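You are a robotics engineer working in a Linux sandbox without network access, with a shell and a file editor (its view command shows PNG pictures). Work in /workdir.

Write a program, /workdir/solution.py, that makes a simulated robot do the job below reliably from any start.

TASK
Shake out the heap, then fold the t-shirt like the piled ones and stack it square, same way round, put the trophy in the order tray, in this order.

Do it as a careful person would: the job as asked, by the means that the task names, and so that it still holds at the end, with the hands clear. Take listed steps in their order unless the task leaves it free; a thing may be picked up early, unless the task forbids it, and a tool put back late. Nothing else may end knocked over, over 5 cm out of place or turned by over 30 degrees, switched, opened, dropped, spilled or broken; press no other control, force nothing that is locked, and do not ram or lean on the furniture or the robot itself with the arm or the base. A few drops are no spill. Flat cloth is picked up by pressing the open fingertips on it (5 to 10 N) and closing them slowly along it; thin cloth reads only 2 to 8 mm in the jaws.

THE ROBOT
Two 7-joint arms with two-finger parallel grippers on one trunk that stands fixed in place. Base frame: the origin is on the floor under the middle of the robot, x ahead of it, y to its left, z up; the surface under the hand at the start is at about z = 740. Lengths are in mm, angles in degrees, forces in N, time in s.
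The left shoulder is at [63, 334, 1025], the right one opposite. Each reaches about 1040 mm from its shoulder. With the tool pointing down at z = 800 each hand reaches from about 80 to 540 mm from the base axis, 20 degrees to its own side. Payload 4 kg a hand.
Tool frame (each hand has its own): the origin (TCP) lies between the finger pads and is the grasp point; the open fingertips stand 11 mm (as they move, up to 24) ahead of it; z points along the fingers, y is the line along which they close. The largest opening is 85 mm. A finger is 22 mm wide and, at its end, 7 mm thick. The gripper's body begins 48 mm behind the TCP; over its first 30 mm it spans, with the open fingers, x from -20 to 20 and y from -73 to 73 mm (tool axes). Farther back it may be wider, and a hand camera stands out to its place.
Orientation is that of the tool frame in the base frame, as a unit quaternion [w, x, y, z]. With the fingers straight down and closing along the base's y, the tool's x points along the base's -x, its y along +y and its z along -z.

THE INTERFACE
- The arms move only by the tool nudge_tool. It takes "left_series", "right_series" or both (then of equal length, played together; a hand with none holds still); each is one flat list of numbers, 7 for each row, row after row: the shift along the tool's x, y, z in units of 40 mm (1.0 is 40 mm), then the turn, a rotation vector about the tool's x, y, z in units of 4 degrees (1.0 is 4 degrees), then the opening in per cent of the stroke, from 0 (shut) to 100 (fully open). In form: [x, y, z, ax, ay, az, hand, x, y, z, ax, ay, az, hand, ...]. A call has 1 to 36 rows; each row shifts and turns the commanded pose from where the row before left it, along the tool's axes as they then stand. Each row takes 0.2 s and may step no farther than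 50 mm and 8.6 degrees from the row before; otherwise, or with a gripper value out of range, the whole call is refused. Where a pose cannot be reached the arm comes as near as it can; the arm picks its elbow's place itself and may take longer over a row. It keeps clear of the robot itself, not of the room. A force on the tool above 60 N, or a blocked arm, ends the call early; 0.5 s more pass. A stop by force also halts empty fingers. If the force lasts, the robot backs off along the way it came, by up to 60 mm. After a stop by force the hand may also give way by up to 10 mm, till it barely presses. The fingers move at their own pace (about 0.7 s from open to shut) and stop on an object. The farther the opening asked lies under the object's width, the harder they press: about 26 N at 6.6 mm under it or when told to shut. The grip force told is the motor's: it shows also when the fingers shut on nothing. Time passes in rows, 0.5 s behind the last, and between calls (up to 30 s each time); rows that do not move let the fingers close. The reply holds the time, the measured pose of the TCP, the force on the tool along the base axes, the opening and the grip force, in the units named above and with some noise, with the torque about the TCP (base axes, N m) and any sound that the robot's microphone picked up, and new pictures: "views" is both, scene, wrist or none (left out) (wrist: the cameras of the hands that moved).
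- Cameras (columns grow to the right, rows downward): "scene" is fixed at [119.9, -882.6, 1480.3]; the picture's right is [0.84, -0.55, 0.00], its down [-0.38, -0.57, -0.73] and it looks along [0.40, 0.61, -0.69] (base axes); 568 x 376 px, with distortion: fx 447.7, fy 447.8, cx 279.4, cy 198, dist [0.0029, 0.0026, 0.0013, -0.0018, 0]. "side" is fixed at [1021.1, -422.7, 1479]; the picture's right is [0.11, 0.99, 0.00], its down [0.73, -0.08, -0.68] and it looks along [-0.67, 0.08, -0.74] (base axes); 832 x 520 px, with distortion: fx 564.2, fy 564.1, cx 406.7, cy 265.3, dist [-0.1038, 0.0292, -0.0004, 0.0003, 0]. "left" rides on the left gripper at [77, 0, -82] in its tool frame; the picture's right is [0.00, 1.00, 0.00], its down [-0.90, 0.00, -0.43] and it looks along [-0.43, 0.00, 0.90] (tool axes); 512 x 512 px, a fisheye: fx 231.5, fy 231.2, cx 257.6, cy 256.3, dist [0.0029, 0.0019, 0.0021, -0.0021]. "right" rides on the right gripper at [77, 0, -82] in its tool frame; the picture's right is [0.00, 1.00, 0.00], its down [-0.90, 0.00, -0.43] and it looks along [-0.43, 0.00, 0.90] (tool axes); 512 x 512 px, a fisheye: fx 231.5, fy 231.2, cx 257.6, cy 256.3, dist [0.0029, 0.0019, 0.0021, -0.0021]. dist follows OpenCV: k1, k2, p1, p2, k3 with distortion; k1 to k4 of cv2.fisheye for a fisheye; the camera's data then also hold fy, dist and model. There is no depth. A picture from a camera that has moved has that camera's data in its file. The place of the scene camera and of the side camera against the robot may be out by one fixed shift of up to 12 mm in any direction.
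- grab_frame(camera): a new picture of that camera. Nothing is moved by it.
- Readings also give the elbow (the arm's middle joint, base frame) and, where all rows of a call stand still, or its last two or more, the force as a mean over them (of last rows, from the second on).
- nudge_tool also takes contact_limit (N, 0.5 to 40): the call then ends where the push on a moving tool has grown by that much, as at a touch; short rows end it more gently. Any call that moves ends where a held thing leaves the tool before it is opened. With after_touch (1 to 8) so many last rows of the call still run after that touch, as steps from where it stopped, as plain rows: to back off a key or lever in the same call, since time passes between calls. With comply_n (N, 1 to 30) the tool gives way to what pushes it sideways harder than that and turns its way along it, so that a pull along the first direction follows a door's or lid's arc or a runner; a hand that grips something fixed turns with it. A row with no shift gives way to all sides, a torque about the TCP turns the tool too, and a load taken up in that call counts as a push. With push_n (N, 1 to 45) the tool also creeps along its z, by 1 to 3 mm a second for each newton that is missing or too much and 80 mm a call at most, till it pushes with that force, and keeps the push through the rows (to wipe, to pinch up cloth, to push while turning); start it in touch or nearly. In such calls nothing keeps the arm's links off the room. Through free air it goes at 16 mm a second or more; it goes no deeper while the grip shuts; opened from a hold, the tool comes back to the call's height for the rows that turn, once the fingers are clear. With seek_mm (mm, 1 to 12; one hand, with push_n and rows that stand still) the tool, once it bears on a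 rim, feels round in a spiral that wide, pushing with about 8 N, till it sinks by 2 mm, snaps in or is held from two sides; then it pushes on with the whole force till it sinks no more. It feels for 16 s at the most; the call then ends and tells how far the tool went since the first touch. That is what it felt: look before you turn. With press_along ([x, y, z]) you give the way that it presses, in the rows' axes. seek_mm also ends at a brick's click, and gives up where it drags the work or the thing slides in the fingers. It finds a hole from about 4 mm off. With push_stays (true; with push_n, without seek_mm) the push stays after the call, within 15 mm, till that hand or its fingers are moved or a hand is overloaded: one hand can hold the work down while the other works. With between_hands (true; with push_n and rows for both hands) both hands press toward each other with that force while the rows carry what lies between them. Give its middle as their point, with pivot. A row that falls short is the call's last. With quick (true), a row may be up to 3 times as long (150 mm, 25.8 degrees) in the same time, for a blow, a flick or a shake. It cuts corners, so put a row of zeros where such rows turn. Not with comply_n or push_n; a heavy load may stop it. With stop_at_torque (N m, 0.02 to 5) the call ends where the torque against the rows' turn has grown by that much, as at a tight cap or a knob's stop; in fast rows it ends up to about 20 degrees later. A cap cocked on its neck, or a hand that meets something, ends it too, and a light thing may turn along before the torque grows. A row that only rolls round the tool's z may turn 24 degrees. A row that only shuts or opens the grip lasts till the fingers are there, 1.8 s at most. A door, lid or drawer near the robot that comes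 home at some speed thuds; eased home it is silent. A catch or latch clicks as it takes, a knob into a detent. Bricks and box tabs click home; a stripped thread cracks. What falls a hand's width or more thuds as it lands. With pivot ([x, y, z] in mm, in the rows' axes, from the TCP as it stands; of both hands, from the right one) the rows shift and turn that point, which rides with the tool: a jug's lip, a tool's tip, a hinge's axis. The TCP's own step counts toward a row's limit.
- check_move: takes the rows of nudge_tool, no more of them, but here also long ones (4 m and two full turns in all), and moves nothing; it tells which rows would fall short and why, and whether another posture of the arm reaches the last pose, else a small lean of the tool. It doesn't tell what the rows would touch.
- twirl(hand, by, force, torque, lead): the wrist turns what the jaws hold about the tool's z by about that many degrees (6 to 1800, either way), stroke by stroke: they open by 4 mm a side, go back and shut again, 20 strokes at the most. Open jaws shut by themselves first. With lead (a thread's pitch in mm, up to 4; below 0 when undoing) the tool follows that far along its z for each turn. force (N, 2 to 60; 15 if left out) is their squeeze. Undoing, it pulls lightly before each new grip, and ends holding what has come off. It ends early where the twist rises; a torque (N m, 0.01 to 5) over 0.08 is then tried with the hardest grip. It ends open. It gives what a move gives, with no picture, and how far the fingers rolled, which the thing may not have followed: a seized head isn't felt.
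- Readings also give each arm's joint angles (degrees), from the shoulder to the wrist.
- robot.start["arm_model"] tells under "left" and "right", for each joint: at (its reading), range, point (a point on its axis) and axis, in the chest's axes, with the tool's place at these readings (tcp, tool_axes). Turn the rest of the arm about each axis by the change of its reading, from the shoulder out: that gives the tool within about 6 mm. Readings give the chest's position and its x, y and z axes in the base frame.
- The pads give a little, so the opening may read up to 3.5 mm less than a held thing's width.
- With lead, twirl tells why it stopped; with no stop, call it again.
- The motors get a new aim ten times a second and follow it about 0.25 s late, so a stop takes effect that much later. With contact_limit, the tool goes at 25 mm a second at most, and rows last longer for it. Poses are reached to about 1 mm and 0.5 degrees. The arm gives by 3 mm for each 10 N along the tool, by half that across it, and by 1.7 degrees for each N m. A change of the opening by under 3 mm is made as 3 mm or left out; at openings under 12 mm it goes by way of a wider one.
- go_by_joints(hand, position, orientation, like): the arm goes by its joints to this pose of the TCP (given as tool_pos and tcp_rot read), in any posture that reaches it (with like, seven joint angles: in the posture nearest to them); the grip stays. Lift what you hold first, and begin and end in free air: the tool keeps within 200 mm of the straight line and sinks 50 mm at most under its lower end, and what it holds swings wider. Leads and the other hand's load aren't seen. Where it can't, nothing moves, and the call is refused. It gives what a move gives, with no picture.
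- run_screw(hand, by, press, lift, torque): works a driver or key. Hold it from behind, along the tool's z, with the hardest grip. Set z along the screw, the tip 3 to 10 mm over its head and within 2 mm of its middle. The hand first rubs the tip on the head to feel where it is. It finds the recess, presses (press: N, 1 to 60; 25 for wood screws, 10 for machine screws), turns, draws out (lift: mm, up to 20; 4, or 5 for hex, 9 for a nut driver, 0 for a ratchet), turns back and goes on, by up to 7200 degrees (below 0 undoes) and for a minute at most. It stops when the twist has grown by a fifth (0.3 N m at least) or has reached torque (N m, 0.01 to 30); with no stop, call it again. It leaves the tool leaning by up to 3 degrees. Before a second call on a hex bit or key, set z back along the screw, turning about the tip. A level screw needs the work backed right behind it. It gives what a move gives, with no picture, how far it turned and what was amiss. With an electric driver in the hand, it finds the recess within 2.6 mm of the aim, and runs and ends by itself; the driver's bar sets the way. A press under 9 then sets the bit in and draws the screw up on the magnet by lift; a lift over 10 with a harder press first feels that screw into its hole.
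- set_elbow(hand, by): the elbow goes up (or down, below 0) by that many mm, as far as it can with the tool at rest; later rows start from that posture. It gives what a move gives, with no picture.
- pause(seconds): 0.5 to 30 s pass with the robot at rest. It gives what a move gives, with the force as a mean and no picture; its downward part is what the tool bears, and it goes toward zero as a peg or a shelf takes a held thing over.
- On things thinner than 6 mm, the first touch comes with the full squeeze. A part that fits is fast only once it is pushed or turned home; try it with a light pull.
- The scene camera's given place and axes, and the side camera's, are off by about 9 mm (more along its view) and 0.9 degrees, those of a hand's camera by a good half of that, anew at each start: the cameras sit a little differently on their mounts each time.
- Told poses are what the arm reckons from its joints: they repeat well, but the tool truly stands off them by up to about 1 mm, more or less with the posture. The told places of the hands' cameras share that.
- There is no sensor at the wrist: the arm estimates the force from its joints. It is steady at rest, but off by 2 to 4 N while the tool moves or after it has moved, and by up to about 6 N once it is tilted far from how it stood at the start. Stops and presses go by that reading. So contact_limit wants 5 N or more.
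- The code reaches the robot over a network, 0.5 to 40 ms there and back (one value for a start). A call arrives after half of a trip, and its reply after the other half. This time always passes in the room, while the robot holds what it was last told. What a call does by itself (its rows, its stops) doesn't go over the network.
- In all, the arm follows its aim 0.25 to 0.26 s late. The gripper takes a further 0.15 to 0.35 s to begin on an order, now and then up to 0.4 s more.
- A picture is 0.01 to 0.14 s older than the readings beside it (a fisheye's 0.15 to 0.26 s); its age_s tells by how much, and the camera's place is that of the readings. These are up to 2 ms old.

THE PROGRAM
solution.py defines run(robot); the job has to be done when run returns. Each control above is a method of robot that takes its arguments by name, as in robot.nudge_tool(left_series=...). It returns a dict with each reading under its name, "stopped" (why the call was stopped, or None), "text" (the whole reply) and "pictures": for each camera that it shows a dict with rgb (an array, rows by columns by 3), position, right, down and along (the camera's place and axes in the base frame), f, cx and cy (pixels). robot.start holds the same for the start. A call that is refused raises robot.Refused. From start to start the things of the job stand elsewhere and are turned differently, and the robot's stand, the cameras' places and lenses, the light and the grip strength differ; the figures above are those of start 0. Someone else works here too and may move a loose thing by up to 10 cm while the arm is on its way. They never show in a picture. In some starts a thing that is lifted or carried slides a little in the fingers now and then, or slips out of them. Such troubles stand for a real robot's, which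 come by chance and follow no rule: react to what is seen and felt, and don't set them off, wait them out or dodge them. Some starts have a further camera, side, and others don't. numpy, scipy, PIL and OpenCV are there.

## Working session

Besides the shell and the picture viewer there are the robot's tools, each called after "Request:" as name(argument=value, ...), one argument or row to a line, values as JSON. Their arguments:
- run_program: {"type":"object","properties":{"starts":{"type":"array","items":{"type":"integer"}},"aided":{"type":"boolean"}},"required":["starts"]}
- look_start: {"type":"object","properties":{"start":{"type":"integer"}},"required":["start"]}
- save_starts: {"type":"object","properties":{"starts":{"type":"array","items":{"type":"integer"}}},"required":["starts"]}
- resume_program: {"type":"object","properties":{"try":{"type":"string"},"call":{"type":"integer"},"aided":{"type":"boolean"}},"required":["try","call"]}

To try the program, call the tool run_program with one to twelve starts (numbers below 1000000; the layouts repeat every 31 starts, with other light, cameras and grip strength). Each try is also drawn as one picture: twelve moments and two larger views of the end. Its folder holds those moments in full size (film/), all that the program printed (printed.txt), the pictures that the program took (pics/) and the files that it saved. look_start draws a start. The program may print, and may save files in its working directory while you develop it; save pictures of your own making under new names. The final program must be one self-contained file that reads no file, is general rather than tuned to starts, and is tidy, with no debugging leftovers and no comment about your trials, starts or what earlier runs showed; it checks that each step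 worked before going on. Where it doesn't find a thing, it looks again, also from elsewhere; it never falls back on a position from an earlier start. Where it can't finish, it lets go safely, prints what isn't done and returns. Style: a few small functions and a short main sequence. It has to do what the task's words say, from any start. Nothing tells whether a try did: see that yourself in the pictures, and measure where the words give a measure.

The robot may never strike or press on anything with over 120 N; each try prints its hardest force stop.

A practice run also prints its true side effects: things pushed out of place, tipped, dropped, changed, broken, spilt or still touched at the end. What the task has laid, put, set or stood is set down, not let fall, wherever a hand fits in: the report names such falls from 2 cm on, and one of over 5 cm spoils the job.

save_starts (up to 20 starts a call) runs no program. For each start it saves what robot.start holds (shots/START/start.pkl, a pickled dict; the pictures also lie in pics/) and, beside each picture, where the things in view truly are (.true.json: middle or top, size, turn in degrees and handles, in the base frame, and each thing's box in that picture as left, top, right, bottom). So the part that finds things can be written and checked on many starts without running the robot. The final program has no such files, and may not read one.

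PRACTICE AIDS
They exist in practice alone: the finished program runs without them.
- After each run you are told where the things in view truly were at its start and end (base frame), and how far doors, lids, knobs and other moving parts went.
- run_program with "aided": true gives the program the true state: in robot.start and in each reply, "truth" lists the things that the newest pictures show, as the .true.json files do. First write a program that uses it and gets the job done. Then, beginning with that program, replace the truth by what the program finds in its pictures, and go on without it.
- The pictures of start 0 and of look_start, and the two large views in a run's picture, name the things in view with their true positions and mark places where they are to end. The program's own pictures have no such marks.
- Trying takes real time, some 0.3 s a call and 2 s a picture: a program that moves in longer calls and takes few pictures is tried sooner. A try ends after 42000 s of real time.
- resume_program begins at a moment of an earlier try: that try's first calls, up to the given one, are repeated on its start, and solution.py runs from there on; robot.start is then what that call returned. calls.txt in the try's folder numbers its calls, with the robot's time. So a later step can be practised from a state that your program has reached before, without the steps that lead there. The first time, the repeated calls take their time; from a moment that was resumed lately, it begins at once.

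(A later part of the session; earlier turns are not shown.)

```bash
cd /workdir; ls; wc -l src/*.py dev/*.py; cat dev.sh mk.sh; cat src/a_head.py src/b_arms.py
```

```text
__pycache__
dev
dev.sh
mk.sh
pics
runs
shots
solution.py
src
src_018
src_024
src_028
start0
tmp
   71 src/a_head.py
  189 src/b_arms.py
  118 src/c_see.py
   74 src/d_shirt.py
  354 src/e_steps.py
   62 dev/act.py
  212 dev/core.py
   34 dev/dry.py
   16 dev/e1.py
   10 dev/e2.py
   36 dev/e3.py
   38 dev/e4.py
   61 dev/e5.py
   47 dev/e6.py
   59 dev/e7.py
   29 dev/e8.py
  141 dev/lib0.py
   77 dev/log.py
   36 dev/r1.py
   26 dev/r2.py
    7 dev/r3.py
    9 dev/r4.py
    8 dev/r5.py
   41 dev/res.py
   11 dev/x1.py
 1766 total
#!/bin/bash
cd /workdir; ./mk.sh src/a_head.py src/b_arms.py src/c_see.py src/d_shirt.py src/e_steps.py dev/log.py "$@"
#!/bin/bash
cat "$@" > /workdir/solution.py; python3 -m py_compile /workdir/solution.py; date
"""Shake out the t-shirt, fold it, stack it on the pile, then put the trophy in the order tray.

Lengths are in mm and angles in degrees, in the base frame; heights count from the table.
"""
from collections import namedtuple

import cv2
import numpy as np
from scipy.spatial.transform import Rotation

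TABLE = 740.0
PILE_HEIGHT, TROPHY_HEIGHT, TRAY_HEIGHT = 48.0, 90.0, 30.0

HANDS = ('left', 'right')
SIDE = {'left': 1.0, 'right': -1.0}
SHOULDER = {hand: np.array([60.0, 333.0 * SIDE[hand], 1025.0]) for hand in HANDS}
UPPER_ARM, FOREARM, WRIST_TO_TIP, TCP_TO_TIP, CAMERA_OUT = 421.0, 314.0, 333.0, 23.0, 77.0

PARK = {hand: np.array([400.0, 470.0 * SIDE[hand], TABLE + 330, 180.0, 0.0, 0.0, 100.0]) for hand in HANDS}
CAMERAS_OUT = {'left': 270.0, 'right': 90.0}
RIGHT_VIEWS = [(520, -470), (600, -620), (560, -280)]
LEFT_VIEWS = [(450, 230), (560, 60), (560, 400)]

MAP_FROM, MAP_TO, CELL = np.array([180.0, -780.0]), np.array([1000.0, 760.0]), 2.0


class Trouble(Exception):
    """A step did not work."""


class Missed(Trouble):
    """A grasp came up empty before anything was moved."""


# ---------------------------------------------------------------- plane geometry

def unit(angle):
    return np.array([np.cos(np.radians(angle)), np.sin(np.radians(angle))])


def bearing(vector):
    return np.degrees(np.arctan2(vector[1], vector[0]))


def wrap(angle, period=360.0):
    return (angle + period / 2) % period - period / 2


def norm(vectors):
    return np.linalg.norm(vectors, axis=-1)


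class Box(namedtuple('Box', 'centre angle length width')):
    """A rectangle on the table; its length runs along the bearing 'angle'."""

    @classmethod
    def around(cls, points, angle):
        axes = np.array([unit(angle), unit(angle + 90)])
        low, high = (points @ axes.T).min(0), (points @ axes.T).max(0)
        return cls((low + high) / 2 @ axes, angle, *(high - low))

    def at(self, along, across=0.0):
        return self.centre + along * unit(self.angle) + across * unit(self.angle + 90)

    def local(self, points):
        return (points - self.centre) @ np.array([unit(self.angle), unit(self.angle + 90)]).T

    def corners(self, margin=0.0):
        return np.array([self.at(i * (self.length / 2 + margin), j * (self.width / 2 + margin))
                         for i, j in ((1, 1), (1, -1), (-1, -1), (-1, 1))])


# ---------------------------------------------------------------- moving

def aim(xy=None, z=None, yaw=None, lean=None, grip=None):
    """A goal for a hand's fingertips: [x, y, z, yaw, lean x, lean y, opening]; what is left out stays."""
    keep = np.nan
    return np.array([*((keep, keep) if xy is None else xy), keep if z is None else TABLE + z,
                     keep if yaw is None else yaw, *((keep, keep) if lean is None else lean),
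                     keep if grip is None else grip], float)


def abreast(centre, z, span, angle, turns=None, vee=0.0, tilt=0.0):
    """Goals for both hands, side by side as seen along the bearing 'angle', the wrists leant apart by 'vee'."""
    return {hand: aim(centre + SIDE[hand] * unit(angle + 90) * span / 2, z, turns and angle + turns[hand],
                      (tilt, -SIDE[hand] * vee)) for hand in HANDS}


def frame(yaw, lean):
    """Tool axes: turned by yaw about the vertical, then with the fingertips leant along 'lean'."""
    tilt = Rotation.from_rotvec([lean[1], -lean[0], 0.0], degrees=True)
    return (tilt * Rotation.from_euler('z', yaw, degrees=True)).as_matrix() @ np.diag([-1.0, 1.0, -1.0])


def outward(hand, place):
    return bearing(place[:2] - SHOULDER[hand][:2])


def reach_lean(hand, tip, lean):
    """The lean nearest to the wanted one with which the arm is neither overstretched nor cramped."""
    for _ in range(90):
        along = frame(0.0, lean)[:, 2]
        arm = tip - WRIST_TO_TIP * along - SHOULDER[hand]
        far = norm(arm)
        up = np.array([0.0, 0.0, 1.0]) - arm * arm[2] / far ** 2
        bend = np.arccos(np.clip((FOREARM ** 2 + far ** 2 - UPPER_ARM ** 2) / (2 * FOREARM * far), -1, 1))
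        forearm = np.cos(bend) * arm / far - np.sin(bend) * up / norm(up)
        if 285 < far < 712 and forearm @ along > np.cos(np.radians(108)):
            break
        lean = lean + unit(outward(hand, tip)) * (1 if far > 285 else -1)
    return lean


def tool_pose(hand, goal):
    yaw = np.clip(goal[3], outward(hand, goal) + 15, outward(hand, goal) + 340)
    axes = frame(yaw, reach_lean(hand, goal[:3], goal[4:6]))
    return goal[:3] - TCP_TO_TIP * axes[:, 2], axes


def easier_yaw(hand, spot, yaw, turn=0.0):
    """Of the two yaws that close the fingers along one line, the one that leaves the wrist room to turn."""
    middle = outward(hand, spot) + 178
    return middle + wrap(yaw - middle + np.clip(turn / 2, -65, 65), 180.0) - np.clip(turn / 2, -65, 65)


class Arms:
    """Moves the fingertips of both hands through goals and takes pictures with the hands' cameras."""

    def __init__(self, robot):
        self.robot, self.reply = robot, robot.start
        self.goal = {hand: self.measured(hand, 100.0) for hand in HANDS}
        self.camera_shift = {hand: np.zeros(3) for hand in HANDS}

    def pose(self, hand):
        return (np.array(self.reply[hand + '_tool_pos'], float),
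                Rotation.from_quat(np.roll(self.reply[hand + '_tcp_rot'], -1)).as_matrix())

    def measured(self, hand, grip):
        tcp, axes = self.pose(hand)
        lean = np.degrees(np.arccos(np.clip(-axes[2, 2], -1, 1))) * unit(bearing(axes[:, 2]))
        yaw = -bearing((frame(0.0, lean).T @ axes)[:, 0])
        tip = tcp + TCP_TO_TIP * axes[:, 2]
        return np.array([*tip, outward(hand, tip) + (yaw - outward(hand, tip)) % 360, *lean, grip])

    def width(self, hand):
        return self.reply[hand + '_gripper_width']

    def holding(self):
        return [hand for hand in HANDS if self.goal[hand][6] < 45 and self.width(hand) > 0.85 * self.goal[hand][6] + 0.6]

    @staticmethod
    def leg(hand, pose, start, end, count):
        """Rows along a straight line of goals, and the pose that they end in."""
        rows, (tcp, axes) = [], pose
        for goal in np.linspace(start, end, count + 1)[1:]:
            next_tcp, next_axes = tool_pose(hand, goal)
            turn = Rotation.from_matrix(axes.T @ next_axes).as_rotvec(degrees=True)
            rows.append([*(axes.T @ (next_tcp - tcp) / 40), *(turn / 4), np.clip(goal[6], 0, 100)])
            tcp, axes = next_tcp, next_axes
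        return rows, (tcp, axes)

    def order(self, control, **arguments):
        try:
            self.reply = control(**arguments)
        except self.robot.Refused as refusal:
            raise Trouble(f'a move was refused: {refusal}') from refusal

    def play(self, rows, **options):
        for start in range(0, len(next(iter(rows.values()))), 36):
            series = {hand + '_series': np.ravel(rows[hand][start:start + 36]).tolist() for hand in rows}
            self.order(self.robot.nudge_tool, **series, **options)
            if self.reply['stopped']:
                break

    def move(self, *ways, pace=45.0, **options):
        """Go through the ways (each gives goals by hand) at 'pace' mm a row; a touch may end the move."""
        hands = [hand for hand in HANDS if any(hand in way for way in ways)]
        poses, rows, scale = {h: self.pose(h) for h in hands}, {h: [] for h in hands}, 3.0 if pace > 50 else 1.0
        for way in ways:
            ends = {h: np.where(np.isnan(way.get(h, aim())), self.goal[h], way.get(h, aim())) for h in hands}
            least = max(1, *(int(np.ceil(norm((ends[h] - self.goal[h])[:3]) / pace - 1e-6)) for h in hands))
            for count in range(least, least + 60):
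                legs = {h: self.leg(h, poses[h], self.goal[h], ends[h], count) for h in hands}
                steps = np.vstack([legs[h][0] for h in hands])
                if norm(steps[:, :3]).max() < 1.24 * scale and norm(steps[:, 3:6]).max() < 2.1 * scale:
                    break
            for hand in hands:
                rows[hand] += legs[hand][0]
                poses[hand], self.goal[hand] = legs[hand][1], ends[hand]
        self.play(rows, quick=pace > 50, **options)
        if self.reply['stopped'] or any(norm(self.pose(h)[0] - poses[h][0]) > 14 for h in hands):
            self.goal.update({h: self.measured(h, self.goal[h][6]) for h in hands})
            if 'contact_limit' not in options:
                raise Trouble(self.reply['stopped'] or 'an arm fell short')

    def grip(self, hands, opening):
        self.play({hand: [[0.0] * 6 + [opening]] for hand in hands})
        for hand in hands:
            self.goal[hand][6] = opening

    def jump(self, hand, goal):
        """Go by the joints to a goal in free air, into a posture with the elbow up and a little out."""
        goal = np.append(goal[:6], self.goal[hand][6])
        if np.allclose(goal, self.goal[hand]):
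            return
        tcp, axes = tool_pose(hand, goal)
        away, side = outward(hand, goal), SIDE[hand]
        self.order(self.robot.go_by_joints, hand=hand, position=tcp.tolist(),
                   orientation=np.roll(Rotation.from_matrix(axes).as_quat(), 1).tolist(),
                   like=[-side * away - 12, 50.0, -25.0, 70.0, 25.0, 70.0, -side * wrap(goal[3] - away - 180)])
        self.goal[hand] = goal

    def park(self):
        for hand in sorted(HANDS, key=lambda hand: -SIDE[hand] * self.goal[hand][1]):
            self.jump(hand, PARK[hand])

    def picture(self, hand):
        self.reply = self.robot.pause(seconds=0.5)
        camera = dict(self.robot.grab_frame(camera=hand)['pictures'][hand])
        camera['position'] = camera['position'] + self.pose(hand)[1] @ self.camera_shift[hand]
        return camera

    def look(self, hand, place, z=330.0, yaw=180.0):
        """A picture from straight above a place."""
        self.jump(hand, aim(place + CAMERA_OUT * unit(yaw), z, yaw, (0, 0)))
        return self.picture(hand)

    def pinch(self, spots, opening, hover=35.0, push=7.0, ends=None):
        """Come in from each hand's own side, press the open tips on the cloth and shut them, sliding to 'ends'."""
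        self.park()
        for hand, spot in spots.items():
            self.jump(hand, np.array([spot[0], spot[1] + 100 * SIDE[hand], TABLE + 180, *spot[3:]]))
        self.move(*({hand: np.array([*spot[:2], spot[2] + rise + 11 * np.sin(np.radians(norm(spot[4:6]))), *spot[3:6],
                                     opening]) for hand, spot in spots.items()} for rise in (hover, 20, 10, 0)))
        rows = {hand: [[0.0] * 6 + [grip] for grip in (opening, opening, opening, 0.0, 0.0)] for hand in spots}
        for hand in ends or ():
            start, self.goal[hand] = self.goal[hand], np.array([*ends[hand][:2], *self.goal[hand][2:6], 0.0])
            rows[hand][3:3] = self.leg(hand, tool_pose(hand, start), start, self.goal[hand], 8)[0]
        self.play(rows, push_n=push)
        for hand in spots:
            self.goal[hand][2], self.goal[hand][6] = self.measured(hand, 0.0)[2], 0.0
        if not set(spots) <= set(self.holding()):
            raise Missed('a pinch caught no cloth')

    def carry(self, *ways, **options):
        """Move with something in each of the hands named, and make sure that it is still there."""
        if set(ways[0]) <= set(self.holding()):
            self.move(*ways, **options)
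        if not set(ways[0]) <= set(self.holding()):
            raise Trouble('a hand was empty')

    def withdraw(self, opening=40.0, back=(0.0, 0.0)):
        """Open the hands that are down at the work, lift them off and take both to their own sides."""
        hands = [hand for hand in HANDS if self.goal[hand][2] < TABLE + 170 or self.goal[hand][6] == 0]
        if hands:
            at = {hand: self.goal[hand][:3] - [0, 0, TABLE] for hand in hands}
            self.grip(hands, opening)
            self.move({h: aim(at[h][:2] + back, at[h][2] + 12) for h in hands},
                      {h: aim(z=at[h][2] + 75) for h in hands},
                      {h: aim(at[h][:2] + [0, 90 * SIDE[h]], max(180, at[h][2] + 75), grip=100) for h in hands})
```

```bash
cd /workdir; cat src/c_see.py
```

```text
# ---------------------------------------------------------------- seeing

def project(camera, points):
    """Pixels of a fisheye camera for points in space (far outside the picture where it sees none)."""
    x, y, z = ((points - camera['position']) @ camera[axis] for axis in ('right', 'down', 'along'))
    off_axis = np.hypot(x, y) + 1e-9
    angle = np.arctan2(off_axis, z)
    bent = angle * np.polyval([*camera['dist'][3::-1], 1.0], angle ** 2)
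    scale = np.where(angle < 1.08, bent, 9.0) / off_axis
    return camera['cx'] + camera['f'] * x * scale, camera['cy'] + camera['fy'] * y * scale


Blob = namedtuple('Blob', 'mask outline centre area')


def blobs(mask, least):
    """The patches of a map that cover at least that area, holes filled, the largest first."""
    mask = cv2.morphologyEx(mask.astype(np.uint8), cv2.MORPH_OPEN, np.ones((3, 3), np.uint8))
    found = []
    for contour in cv2.findContours(mask, cv2.RETR_EXTERNAL, cv2.CHAIN_APPROX_NONE)[0]:
        if cv2.contourArea(contour) * CELL ** 2 >= least:
            filled = cv2.drawContours(np.zeros_like(mask), [contour], -1, 1, -1) > 0
            found.append(Blob(filled, MAP_FROM + CELL * contour[:, 0, ::-1],
                              MAP_FROM + CELL * np.argwhere(filled).mean(0), filled.sum() * CELL ** 2))
    return sorted(found, key=lambda blob: -blob.area)


def closed(mask):
    return cv2.morphologyEx(mask.astype(np.uint8), cv2.MORPH_CLOSE, np.ones((5, 5), np.uint8)) > 0


def first(candidates, name):
    for candidate in candidates:
        return candidate
    raise Trouble(f'the {name} was not found')


class Map:
    """A picture laid flat on a level plane and sorted by colour, with the table's grey as white."""

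    def __init__(self, camera, height):
        self.camera, self.height = camera, height
        self.xy = np.stack(np.meshgrid(*(np.arange(a, b, CELL) for a, b in zip(MAP_FROM, MAP_TO)), indexing='ij'), -1)
        columns, rows = project(camera, np.dstack([self.xy, np.full(self.xy.shape[:2], TABLE + height)]))
        rgb = cv2.remap(cv2.GaussianBlur(camera['rgb'].astype(np.float32), (0, 0), 0.8),
                        columns.astype(np.float32), rows.astype(np.float32), cv2.INTER_LINEAR) + 1.0
        self.grey = rgb.mean(-1)
        self.rim = cv2.dilate(np.pad(self.grey[1:-1, 1:-1] <= 1.0, 1, constant_values=True).astype(np.uint8),
                              np.ones((7, 7), np.uint8)) > 0
        near = norm(self.xy - camera['position'][:2]) < 350
        rgb /= np.median(rgb[near & (rgb.min(-1) > np.maximum(50, 0.75 * rgb.max(-1)))], axis=0)
        red, yellow = np.moveaxis(-np.diff(rgb) / rgb.max(-1, keepdims=True), -1, 0) * (rgb.max(-1) > 0.33)
        warmth = red + yellow
        self.hue = red / np.maximum(warmth, 0.05)
        self.warm = warmth > 0.55 * np.median(np.append(warmth[near & (warmth > 0.22)], 0.4)).clip(0.25, 0.55)
        self.red = self.warm & (self.hue > 0.62)
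        self.gold = (warmth > 0.6) & (self.hue > 0.25)
        self.blue = warmth < -0.2
        self.coloured = closed(self.warm | self.blue)

    def hidden_by(self, box, height, margin):
        """The cells that a box of that height covers in this picture."""
        eye, corners = self.camera['position'], box.corners(margin)
        stretch = (eye[2] - TABLE - self.height) / (eye[2] - TABLE - height)
        cells = (np.vstack([corners, eye[:2] + (corners - eye[:2]) * stretch]) - MAP_FROM) / CELL
        hull = cv2.convexHull(cells[:, ::-1].round().astype(np.int32))
        return cv2.fillConvexPoly(np.zeros(self.hue.shape, np.uint8), hull, 1) > 0


def roundness(blob):
    return blob.area / (np.pi * norm(blob.outline - blob.centre).max() ** 2)


def square_up(outline, angle):
    """The box round an outline, turned from the rough angle to follow its straight edges."""
    step = np.roll(outline, -15, 0) - np.roll(outline, 15, 0)
    for spread in (20.0, 8.0, 5.0):
        off = wrap(bearing(step.T) - angle, 90.0)
        angle += off[np.abs(off) < spread].mean() if (np.abs(off) < spread).any() else 0.0
    return Box.around(outline, angle)


def find_edge(view):
    """The x of the table's near edge: the last step in brightness that runs right across the picture."""
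    strip = np.log(view.grey[:, np.abs(view.xy[0, :, 1] - view.camera['position'][1]) < 300])
    steps, x = np.abs(np.median(strip[8:] - strip[:-8], axis=1)), view.xy[4:-4, 0, 0]
    return x[(steps > 0.055) & (x < 420)].max(initial=MAP_FROM[0]) - 4 * CELL


def find_print(view):
    """The red disc and the blue band of the print on a folded shirt."""
    bands = blobs(view.blue, 2000)
    return first(((disc, band) for disc in blobs(view.red, 1300) for band in bands
                  if disc.area < 4500 and roundness(disc) > 0.55 and 30 < norm(disc.centre - band.centre) < 85), 'pile')


def find_pile(view):
    """The top shirt of the pile, as a box that points to its collar."""
    disc, band = find_print(view)
    stack = first((b for b in blobs(view.coloured, 20000) if b.mask[disc.mask].any()), 'pile').mask
    shades = (255 * view.hue[stack & view.warm & ~view.red].clip(0, 1)).astype(np.uint8)
    wood_from = cv2.threshold(shades[None], 0, 255, cv2.THRESH_OTSU)[0] / 255
    shirt = closed(stack & ((view.warm & (view.hue < wood_from)) | band.mask | disc.mask))
    shirt = first((b for b in blobs(shirt, 20000) if b.mask[disc.mask].any()), 'pile')
    return square_up(shirt.outline, bearing(disc.centre - band.centre))


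def find_tray(view):
    tray = first((b for b in blobs(view.blue, 12000) if b.area < 35000), 'tray')
    return Box.around(tray.outline, cv2.minAreaRect(tray.outline.astype(np.float32))[2])


def find_trophy(view):
    """The gold cup: a small patch of its own."""
    patches = [patch for patch in blobs(closed(view.warm), 500) if patch.area < 6000]
    cups = [cup for cup in blobs(view.gold, 500) if any(patch.mask[cup.mask].any() for patch in patches)]
    return first(sorted(cups, key=lambda cup: norm(cup.centre - view.camera['position'][:2])), 'trophy')
```

```bash
cd /workdir; cat src/d_shirt.py
```

```text
Shirt = namedtuple('Shirt', Blob._fields + ('printed',))


def find_shirt(view, others):
    """The loose shirt: the nearest patch of its colour, wholly in view, that no other thing (box, height) covers."""
    cloth = view.coloured & ~np.any([view.hidden_by(box, height, 5) for box, height in others], 0)
    patches = [b for b in blobs(cloth, 16000)
               if b.area < 175000 and view.warm[b.mask].mean() > 0.6 and not view.rim[b.mask].any()]
    shirt = first(sorted(patches, key=lambda b: norm(b.centre - view.camera['position'][:2])), 'shirt')
    return Shirt(*shirt, view.blue[shirt.mask].sum() * CELL ** 2)


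def cells(blob):
    return MAP_FROM + CELL * np.argwhere(blob.mask)


def corner(outline, angle):
    return outline[np.argmax(outline @ unit(angle))]


def find_hem(shirt):
    """A straight end with two square corners, as a box without length that points outward; or None."""
    points, best = cells(shirt), (0.88, None)
    for angle in range(-180, 180, 2):
        depth = points @ unit(angle)
        band = points[depth > depth.max() - 70]
        width = np.ptp(band @ unit(angle + 90))
        filled = len(band) * CELL ** 2 / (70 * width)
        if 300 < width < 360 and filled > best[0]:
            best = filled, angle
    if best[1] is None:
        return None
    points = points[points @ unit(best[1]) > (points @ unit(best[1])).max() - 70]
    left, right = corner(points, best[1] + 45), corner(points, best[1] - 45)
    return Box((left + right) / 2, bearing(left - right) - 90, 0.0, norm(left - right))


def shows_collar(shirt, hem):
    """Is the shirt at its full length, or nearly so and with the narrow neck at its far end?"""
    along, across = hem.local(cells(shirt)).T
    return along.min() < -415 or along.min() < -402 and np.ptp(across[along < along.min() + 14]) < 170


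def body_width(shirt, hem):
    along = hem.local(cells(shirt))[:, 0]
    return ((along > -220) & (along < -40)).sum() * CELL ** 2 / 180


def lies_flat(shirt, hem, lane):
    """Is the shirt spread out in the lane at its full length, face down and with both sleeves out?"""
    along, across = hem.local(cells(shirt)).T
    body = (along > -370) & (np.abs(across) < hem.width / 2 - 10)
    return (abs(hem.angle) < 10 and norm(hem.at(-220) - lane) < 60 and shirt.printed < 500 and shows_collar(shirt, hem)
            and body.sum() * CELL ** 2 > 0.97 * 370 * (hem.width - 20)
            and min(across.max(), -across.min()) > hem.width / 2 + 15)


def next_tips(shirt, laid):
    """The two corners farthest apart; if the shirt was just laid down by these, a third one and the nearer of them."""
    hull = cv2.convexHull(shirt.outline.astype(np.float32))[:, 0].astype(float)
    apart = norm(hull[:, None] - hull)
    tips = hull[list(np.unravel_index(apart.argmax(), apart.shape))]
    if laid is None or norm(tips[:, None] - laid).min(1).max() > 65:
        return tips
    third = hull[np.abs((hull - tips[0]) @ unit(bearing(tips[1] - tips[0]) + 90)).argmax()]
    return [third, tips[norm(tips - third).argmin()]]


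def inside(shirt, tip, depth):
    """A spot that far into the cloth from a corner of it."""
    points = cells(shirt)
    return tip + depth * unit(bearing(points[norm(points - tip) < 45].mean(0) - tip))
```

```bash
cd /workdir; cat src/e_steps.py; cat dev/log.py
```

```text
# ---------------------------------------------------------------- finding the things

def search(arms, hand, finder, height, places, z=330.0):
    """Find a thing from the first of the places that shows it, then look at it from straight above.

    With no hand named, the nearer one looks while the other keeps out of the way.
    """
    failure = Trouble('a thing did not keep its place')
    for place in places:
        try:
            for _ in range(4):
                nearer, other = HANDS if place[1] > 0 else HANDS[::-1]
                if not hand:
                    arms.jump(other, PARK[other])
                thing = finder(Map(arms.look(hand or nearer, np.asarray(place, float), z), height))
                if norm(thing.centre - place) < 45:
                    return thing
                place = thing.centre
        except Trouble as trouble:
            failure = trouble
    raise failure


def calibrate(arms, hand, finder, height, place):
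    """Seen from two opposite sides, a thing that lies still tells how the hand's camera sits."""
    seen = []
    for yaw in (270.0, 90.0) * 3:
        seen.append(finder(Map(arms.look(hand, place, yaw=yaw), height)).centre)
        place = seen[-1]
        if len(seen) > 2 and norm(seen[-1] - seen[-3]) < 3:
            arms.camera_shift[hand] += arms.pose(hand)[1].T @ np.append((seen[-2] - seen[-1]) / 2, 0.0)
            return


class Table:
    """Where the things are, and the lane between them in which the shirt is folded."""

    def __init__(self, arms):
        self.arms = arms
        arms.jump('right', PARK['right'])
        calibrate(arms, 'left', find_pile, PILE_HEIGHT - 10, self.see_pile().centre)
        self.see_pile(self.pile.centre)
        calibrate(arms, 'right', find_trophy, TROPHY_HEIGHT - 2, self.see_trophy().centre)
        self.see_tray()
        arms.jump('left', PARK['left'])
        self.collar_x = max(330.0, find_edge(Map(arms.look('right', np.array([480.0, -100.0])), 0.0)) + 14)
        self.choose_lane()

    def see_pile(self, *places):
        self.pile = search(self.arms, 'left', find_pile, PILE_HEIGHT - 10, [*places, *LEFT_VIEWS])
        return self.pile

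    def see_tray(self, *places):
        self.tray = search(self.arms, 'right', find_tray, TRAY_HEIGHT - 2, [*places, *RIGHT_VIEWS])
        return self.tray

    def see_trophy(self, *places):
        self.trophy = search(self.arms, 'right', find_trophy, TROPHY_HEIGHT - 2, [*places, *RIGHT_VIEWS])
        return self.trophy

    def things(self):
        """The pile's board, the pile, the tray and the trophy, each as a box with its height."""
        board = Box(self.pile.at(8), self.pile.angle, self.pile.length + 62, self.pile.width + 36)
        return [(board, 8.0), (self.pile, PILE_HEIGHT + 10), (self.tray, TRAY_HEIGHT),
                (Box(self.trophy.centre, 0.0, 56.0, 56.0), TROPHY_HEIGHT)]

    def choose_lane(self):
        def rim(box, _):
            corners = box.corners()
            points = np.linspace(corners, np.roll(corners, 1, 0), 20).reshape(-1, 2)
            return points[:, 1], np.where(np.abs(points[:, 0] - self.collar_x - 135) < 70, 215.0, 168.0)

        left = np.subtract(*rim(*self.things()[0])).min()
        right = max(np.add(*rim(*thing)).max() for thing in self.things()[2:])
        room = min(25.0, (left - right) / 2)
        self.lane = np.array([self.collar_x + 222, np.clip(-90.0, right + room, left - room)])
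        self.left_end = min(left + 160, self.lane[1] + 150)

    def see_shirt(self, height=6.0):
        return search(self.arms, None, lambda view: find_shirt(view, self.things()), height,
                      [self.lane, (680, 330), (680, -100), (620, 500)], z=320.0)


# ---------------------------------------------------------------- shaking out

def shake(arms):
    jerks = [{hand: arms.goal[hand] + [0, 0, rise, 0, 0, 0, 0] for hand in HANDS} for rise in (45, 45, -22, -22, 0)]
    arms.carry(*jerks, pace=140.0)


def lay_across(arms, table, span, path):
    """Lay the hanging shirt down across the lane; the path gives y, from the lane's left edge, and z."""
    arms.carry(*(abreast(np.array([table.lane[0] - 35, table.left_end + y]), z, span, -90, vee=10) for y, z in path))


def fetch(arms, table, end):
    """The left hand pulls a corner of the heap round the far side of the pile, toward the right hand."""
    way = unit(bearing([table.pile.corners(18)[:, 0].max() + 60 - end[0], -260.0]))
    arms.pinch({'left': aim(end, 6, 180, (0, 0))}, 40, hover=125.0)
    arms.carry({'left': aim(end + 30 * way, 70)}, {'left': aim(end + 220 * way, 70)}, {'left': aim(end + 270 * way, 12)})


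def spread(arms, table, shirt, tips):
    """Lift the shirt by two of its tips, stretch it between the hands, shake it and lay it down; tell where they lie."""
    left, right = (inside(shirt, tip, 24) for tip in tips)
    if (left - right) @ unit(70) < 0:
        left, right = right, left
    if norm(right - SHOULDER['right'][:2]) > 850:
        return fetch(arms, table, right)
    angle, span = bearing(left - right) - 90, norm(left - right)
    spots, middle = {'left': left, 'right': right}, table.lane - [70, 0]
    turns = {hand: easier_yaw(hand, spots[hand], angle + 125, -90 - angle) - angle for hand in HANDS}
    arms.pinch({hand: aim(spots[hand], 6, angle + turns[hand], (0, 0)) for hand in HANDS}, 40, hover=125.0)
    arms.carry({hand: aim(z=120) for hand in HANDS},
               abreast((left + right + middle) / 3, 450, span, angle, turns, vee=10),
               *(abreast(middle, 450, span, a, turns, vee=10) for a in np.linspace(angle, -90, 4)))
    arms.carry(abreast(middle, 450, max(span, 400), -90, vee=10), contact_limit=6.0)
    span = norm((arms.goal['left'] - arms.goal['right'])[:2]) - (30 if arms.reply['stopped'] else 5)
    arms.carry(abreast(middle, 400, span, -90, vee=10))
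    shake(arms)
    lay_across(arms, table, span, ((130, 400), (105, 345), (-20, 235), (-105, 130), (-195, 45), (-270, 14)))
    return np.array([arms.goal[hand][:2] for hand in HANDS])


def hang_by_hem(arms, table, hem, face_up):
    """Lift the shirt by its hem, shake it, and lay it face down along the lane if the hands can turn so."""
    angle = wrap(hem.angle + 180 * face_up)
    along_lane = abs(angle) < 115
    angle, final = (angle, 0.0) if along_lane else (wrap(angle + 180), -90.0)
    span = hem.width - 40
    spots = abreast(hem.at(-12), 6, span, angle)
    turns = {hand: easier_yaw(hand, spots[hand], angle + 90, final - angle) - angle for hand in HANDS}
    arms.pinch(abreast(hem.at(-12), 6, span, angle, turns), 40)
    arms.carry(abreast(hem.at(-50), 130, span, 0.75 * angle + 0.25 * final, turns, vee=15),
               abreast(table.lane - [50, 0], 440, span, 0.3 * angle + 0.7 * final, turns, vee=10),
               abreast(table.lane - [50, 0], 460, span, final, turns))
    shake(arms)
    if along_lane:
        arms.carry(*(abreast(np.array([table.collar_x + x, table.lane[1]]), z, span, 0.0)
                     for x, z in ((22, 430), (37, 380), (172, 200), (312, 70), (412, 12))))
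    else:
        lay_across(arms, table, span, ((-280, 450), (-280, 300), (-210, 130), (-100, 45), (-20, 14)))
    return along_lane


def shake_out(arms, table):
    """Work the shirt until it lies flat and face down in the lane, its collar toward the robot."""
    hung, laid = False, None
    for _ in range(12):
        try:
            shirt = table.see_shirt()
        except Trouble:
            draw_off_pile(arms, table)
            shirt = table.see_shirt()
        hem = find_hem(shirt)
        if hem and lies_flat(shirt, hem, table.lane):
            return body_width(shirt, hem)
        try:
            if not hem:
                hung, laid = False, spread(arms, table, shirt, next_tips(shirt, laid))
            elif hung and shirt.printed < 500 and not shows_collar(shirt, hem):
                sleeves = [corner(shirt.outline, hem.angle + way) for way in (100, -100)]
                hung, laid = False, spread(arms, table, shirt, sleeves)
            else:
                hung, laid = hang_by_hem(arms, table, hem, shirt.printed > 3000), None
        except Trouble:
            hung, laid = False, None
            put_down(arms, table)
        arms.withdraw()
    raise Trouble('the shirt did not come to lie flat')


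def draw_off_pile(arms, table):
    """Take back a shirt that lies badly on the pile."""
    arms.pinch({'left': aim(table.pile.at(55, -30), PILE_HEIGHT + 20, 180, (0, 0))}, 50, hover=60.0)
    arms.carry({'left': aim(z=450)})
    put_down(arms, table)
    arms.withdraw()
    table.see_pile(table.pile.centre)


def put_down(arms, table):
    """Lay what the hands still hold along the lane."""
    hands = arms.holding()
    if hands and max(arms.goal[hand][2] for hand in hands) > TABLE + 40:
        offset = {hand: 0.0 if len(hands) == 1 else 60.0 * SIDE[hand] for hand in hands}
        clear = {hand: PARK[hand] for hand in HANDS if hand not in hands}
        if clear:
            arms.move(clear)
        arms.move(*({hand: aim(table.lane + [x, offset[hand]], z, lean=(0, 0)) for hand in hands}
                    for x, z in ((170, 450), (150, 380), (0, 180), (-170, 12))))


# ---------------------------------------------------------------- folding

def fold_side(arms, table, side, width):
    """Fold the left (1) or right (-1) side in, one hand at the sleeve and one at the hem."""
    near, far = HANDS[::-1] if side > 0 else HANDS
    shirt = table.see_shirt()
    body = square_up(shirt.outline, 0.0)
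    along, out = body.local(cells(shirt)).T * [[1], [side]]
    middle = np.percentile(out[along > body.length / 2 - 220], 99) + 2 - width / 2
    axis, inward = body._replace(centre=body.at(-body.length / 2, side * middle)), -side * unit(body.angle + 90)
    along, out = axis.local(cells(shirt)).T * [[1], [side]]
    half, spots, arcs = table.pile.width / 2 - 5, {}, {}
    for hand, place in ((near, 107), (far, body.length - 24)):
        edge = np.argmax(out - 0.6 * np.abs(along - place))
        start = axis.at(along[edge], side * (out[edge] - 11))
        radius = (width / 2 if hand == near else out[edge] - 11) - half - 8
        lean = side * np.clip(8 + 0.07 * side * start[1], 22, 42)
        spots[hand] = aim(start, 6, 180 + 90 * side, (0, lean)) if hand == near else aim(start, 6, 180, (0, 0))
        arcs[hand] = [aim(start + radius * (1 - np.cos(t)) * inward, 10 + 3 * t + 0.7 * radius * np.sin(t))
                      for t in np.linspace(0, np.pi, 7)[1:]]
    arms.pinch(spots, 33)
    arms.carry(*({hand: arcs[hand][k] for hand in HANDS} for k in range(6)), pace=30.0)
    excess = {}
    for hand, (start, end) in ((near, (20, 200)), (far, (body.length - 90, body.length))):
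        view = Map(arms.picture(hand), 10.0)
        along, out = axis.local(view.xy[view.warm]).T * [[1], [side]]
        excess[hand] = np.percentile(out[(along > start) & (along < end) & (out > half - 30) & (out < half + 45)], 95) - half
    arms.carry({hand: aim(arms.goal[hand][:2] + 2 * np.clip(excess[hand], -8, 25) * inward, 17) for hand in HANDS}, pace=15.0)
    arms.withdraw(30)


def see_folded(table, lengths, height):
    """The folded shirt's box, if its length lies between those two and it is square and as wide as the pile."""
    shirt = table.see_shirt(height)
    box = square_up(shirt.outline, 0.0)
    if not (lengths[0] < box.length < lengths[1] and abs(box.width - table.pile.width) < 24
            and shirt.area > 0.8 * box.length * box.width):
        raise Trouble('the fold is not square')
    return box


def fold_across(arms, table):
    """Lay the collar over the hem, so that the print comes on top."""
    strip = see_folded(table, (395, 475), 12.0)
    crease = min(table.pile.length - 5 - strip.length / 2, 8)
    radius = strip.length / 2 + crease - 36

    def on(along, z, span, tilt=0.0):
        return abreast(strip.at(along), z, span, strip.angle, CAMERAS_OUT, vee=8, tilt=tilt)

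    arms.pinch(on(crease - radius, 12, strip.width - 48, 9), 56, push=8.0)
    arms.carry(*(on(crease - radius * np.cos(t), 8 + 150 * np.sin(t) + 25 * t / np.pi, strip.width - 42)
                 for t in np.radians([20, 45, 70, 95, 120, 145, 165, 178])), pace=35.0)
    arms.withdraw(36)


def stack(arms, table):
    """Take the folded shirt by both sides near its shoulders, and draw it onto the pile."""
    pile = table.see_pile(table.pile.centre)
    packet = see_folded(table, (pile.length - 22, pile.length + 24), 22.0)
    hold, span = packet.length / 2 - 85, packet.width - 54

    def on(box, along, z, wider=0.0, tilt=0.0, grip=None):
        across = {hand: SIDE[hand] * unit(box.angle + 90) for hand in HANDS}
        return {hand: aim(box.at(along) + across[hand] * (span + wider) / 2, z, box.angle + 180,
                          tilt * unit(box.angle) - 18 * across[hand], grip) for hand in HANDS}

    arms.pinch(on(packet, hold, 22, 34), 58, push=9.0, ends=on(packet, hold, 22))
    arms.carry(on(packet, hold - 15, 90), on(packet, hold - 70, PILE_HEIGHT + 160, tilt=10))
    arms.carry(on(pile, hold - 45, PILE_HEIGHT + 160, tilt=10), pace=35.0)
    arms.carry(*(on(pile, hold - back, PILE_HEIGHT + z, tilt=tilt)
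                 for back, z, tilt in ((40, 115, 10), (16, 65, 10), (0, 16, 5))), pace=25.0)
    arms.move(on(pile, hold, PILE_HEIGHT + 16, 40, 5, grip=48), pace=4.0)
    arms.withdraw(48)


def check_stack(arms, table):
    """The new top shirt has to show its print the same way round and keep to the pile's edges."""
    arms.park()
    top = find_pile(Map(arms.look('left', table.pile.centre), PILE_HEIGHT + 12))
    if abs(wrap(top.angle - table.pile.angle)) > 8 or norm(top.corners() - table.pile.corners()).max() > 28:
        raise Trouble('the shirt does not lie square on the pile')


def fold_and_stack(arms, table):
    width = shake_out(arms, table)
    for step, *details in ((fold_side, -1, width), (fold_side, 1, width), (fold_across,), (stack,)):
        persist(3, Missed, step, arms, table, *details)
    check_stack(arms, table)


# ---------------------------------------------------------------- the trophy

def take_trophy(arms, table):
    """Grip the trophy by its cup, after a last look from just above it."""
    arms.move({'right': aim(table.trophy.centre, TROPHY_HEIGHT + 20, 180, (0, 0), 100)})
    if norm(find_trophy(Map(arms.picture('right'), TROPHY_HEIGHT - 2)).centre - table.trophy.centre) > 13:
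        raise Missed('the trophy was moved')
    arms.move({'right': aim(z=TROPHY_HEIGHT - 35)}, contact_limit=8.0)
    arms.grip(['right'], 43.0)
    arms.carry({'right': aim(z=TROPHY_HEIGHT + 11)})


def near_tray(arms, table):
    """Bring the trophy just short of the tray, and tell where the tray's middle is now."""
    for _ in range(4):
        arms.carry({'right': aim(table.tray.centre - [80, 0])})
        expected, table.tray = table.tray, find_tray(Map(arms.picture('right'), TRAY_HEIGHT - 2))
        if norm(table.tray.centre - expected.centre) < 15:
            return table.tray.centre
    raise Trouble('the tray did not keep its place')


def set_down(arms, place):
    if arms.holding():
        arms.move({'right': aim(place)})
        arms.move({'right': aim(z=TROPHY_HEIGHT - 45)}, contact_limit=6.0)
    arms.withdraw(100)


def place_trophy(arms, table):
    arms.park()
    for _ in range(6):
        trophy, tray = table.see_trophy(table.trophy.centre), table.see_tray(table.tray.centre)
        if (np.abs(tray.local(trophy.centre)) < np.array([tray.length, tray.width]) / 2 - 25).all():
            return
        try:
            take_trophy(arms, table)
            set_down(arms, near_tray(arms, table))
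        except Trouble as trouble:
            print('Trying again:', trouble)
            set_down(arms, trophy.centre)
    raise Trouble('the trophy is not in the tray')


# ---------------------------------------------------------------- the job

def persist(tries, kind, step, arms, table, *details):
    """Do a step; after trouble of that kind, lay down what is held and do it anew."""
    for left in reversed(range(tries)):
        try:
            return step(arms, table, *details)
        except kind as trouble:
            put_down(arms, table)
            arms.withdraw()
            if not left:
                raise
            print('Trying again:', trouble)


def run(robot):
    arms, to_do = Arms(robot), ['fold and stack the t-shirt', 'put the trophy in the order tray']
    try:
        table = Table(arms)
        persist(4, Trouble, fold_and_stack, arms, table)
        to_do.pop(0)
        place_trophy(arms, table)
    except (Trouble, robot.Refused) as trouble:
        print(f'Not done: {"; ".join(to_do)} ({trouble})')


# ======== development logging (not part of the final program)
import builtins, pickle, time, traceback
def dlog(*a):
    with open('log.txt', 'a') as f:
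        builtins.print(*a, file=f)
def print(*a):
    dlog('== PRINT', *a); builtins.print(*a)
np.set_printoptions(precision=0, suppress=True, linewidth=200)
T0 = time.time()
import sys; sys.path.insert(0, '/workdir/tmp')
import arm as _arm
def _state(self, tag):
    l = self.reply
    dlog(f"[{tag}] t={l['time_s']:.1f} real={time.time()-T0:.0f} {l['stopped'] or ''}", *(f"| {h[0]} {(self.measured(h,0)[:3]-[0,0,TABLE]).round().astype(int).tolist()} F{np.round(l[h+'_wrist_force']).astype(int).tolist()} w{l[h+'_gripper_width']} J{np.round(l[h+'_joint angles']).astype(int).tolist()}".replace(', ', ',') for h in HANDS), (lambda A, B: f'| c{_arm.clear(A, B)[0]:.0f} sw{_arm.swivel(A):.0f},{-_arm.swivel(B):.0f}')(*(_arm.fk(h, l[h+'_joint angles']) for h in HANDS)))
def _wrap_play(f):
    def g(self, rows, **o):
        f(self, rows, **o)
        names = [fr.name for fr in traceback.extract_stack()[:-1] if fr.name not in ('g', 'move', 'carry')]
        _state(self, names[-1] + f' {len(next(iter(rows.values())))}r')
        if 'short' in self.reply['text'] or 'reach' in self.reply['text']: dlog('   TEXT', [x for x in self.reply['text'].split('\n') if 'short' in x or 'reach' in x])
    return g
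Arms.play = _wrap_play(Arms.play)
_count = [0]
TRUTH = {}
def _picture(self, hand):
    self.reply = self.robot.pause(seconds=0.5)
    r = self.robot.grab_frame(camera=hand)
    camera = dict(r['pictures'][hand])
    camera['position'] = camera['position'] + self.pose(hand)[1] @ self.camera_shift[hand]
    _count[0] += 1
    pickle.dump({'pics': {hand: camera}, 'truth': r.get('truth') or []}, open(f'p{_count[0]:02d}.pkl', 'wb'))
    for t in r.get('truth') or []:
        if not (t['name'].startswith('folded') and t['centre'][2] < 765): TRUTH[t['name'].split()[0]] = t
    dlog(f"<p{_count[0]:02d} {hand} t={self.reply['time_s']:.1f} real={time.time()-T0:.0f}>")
    return camera
Arms.picture = _picture
def _trace(name, show=None):
    f = globals()[name]
    def g(*a, **k):
        if not show: dlog('==', name, *[x for x in a if isinstance(x, (int, float, bool, np.floating, np.bool_))])
        try:
            r = f(*a, **k)
        except Exception as e:
            dlog('!!', name, repr(e)[:300]); raise
        if show: dlog('   ', name, show(r))
        return r
    globals()[name] = g
_box = lambda b: b and f'{b.centre} {b.angle:.1f} {b.length:.0f}x{b.width:.0f}'
_tr = lambda k: {x: v for x, v in TRUTH.get(k, {}).items() if x in ('centre', 'top', 'yaw', 'own_corners', 'neck', 'top_z')}
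for _n in ('spread', 'fetch', 'hang_by_hem', 'put_down', 'draw_off_pile', 'fold_side', 'fold_across', 'stack', 'check_stack', 'take_trophy', 'near_tray'):
    _trace(_n)
_trace('find_pile', lambda b: f"{_box(b)} {_tr('folded')}")
_trace('find_tray', lambda b: f"{_box(b)} {_tr('order')}")
_trace('find_trophy', lambda b: f"{b.centre} {b.area} {roundness(b):.2f} {_tr('trophy')}")
_trace('find_shirt', lambda b: f"{b.centre} area {b.area} print {b.printed} box {_box(square_up(b.outline, 0.0))} {_tr('printed')}".replace('.0,', ',').replace('.0]', ']'))
_trace('find_hem', _box)
_trace('lies_flat', str)
_choose = Table.choose_lane
def _choose2(self):
    _choose(self); dlog('lane', self.lane, 'collar_x', self.collar_x, 'left_end', round(self.left_end), 'shift', self.arms.camera_shift)
Table.choose_lane = _choose2
_run = run
def run(robot):
    jump = robot.go_by_joints
    try:
        _run(robot)
        dlog('END OK')
    except Exception:
        dlog('END EXC', traceback.format_exc()[-900:])
    for hand, place in (('right', TRUTH.get('order', {}).get('top', (560, -430))), ('left', TRUTH.get('folded', {}).get('centre', (480, 200)))):
        try:
            a = Arms(robot); a.reply = robot.pause(seconds=0.5); a.goal = {h: a.measured(h, 100.0) for h in HANDS}
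            if min(a.goal[h][2] for h in HANDS) > TABLE + 150: a.look(hand, np.array(place[:2], float), 250.0)
        except Exception as e:
            dlog('final look', repr(e))
```

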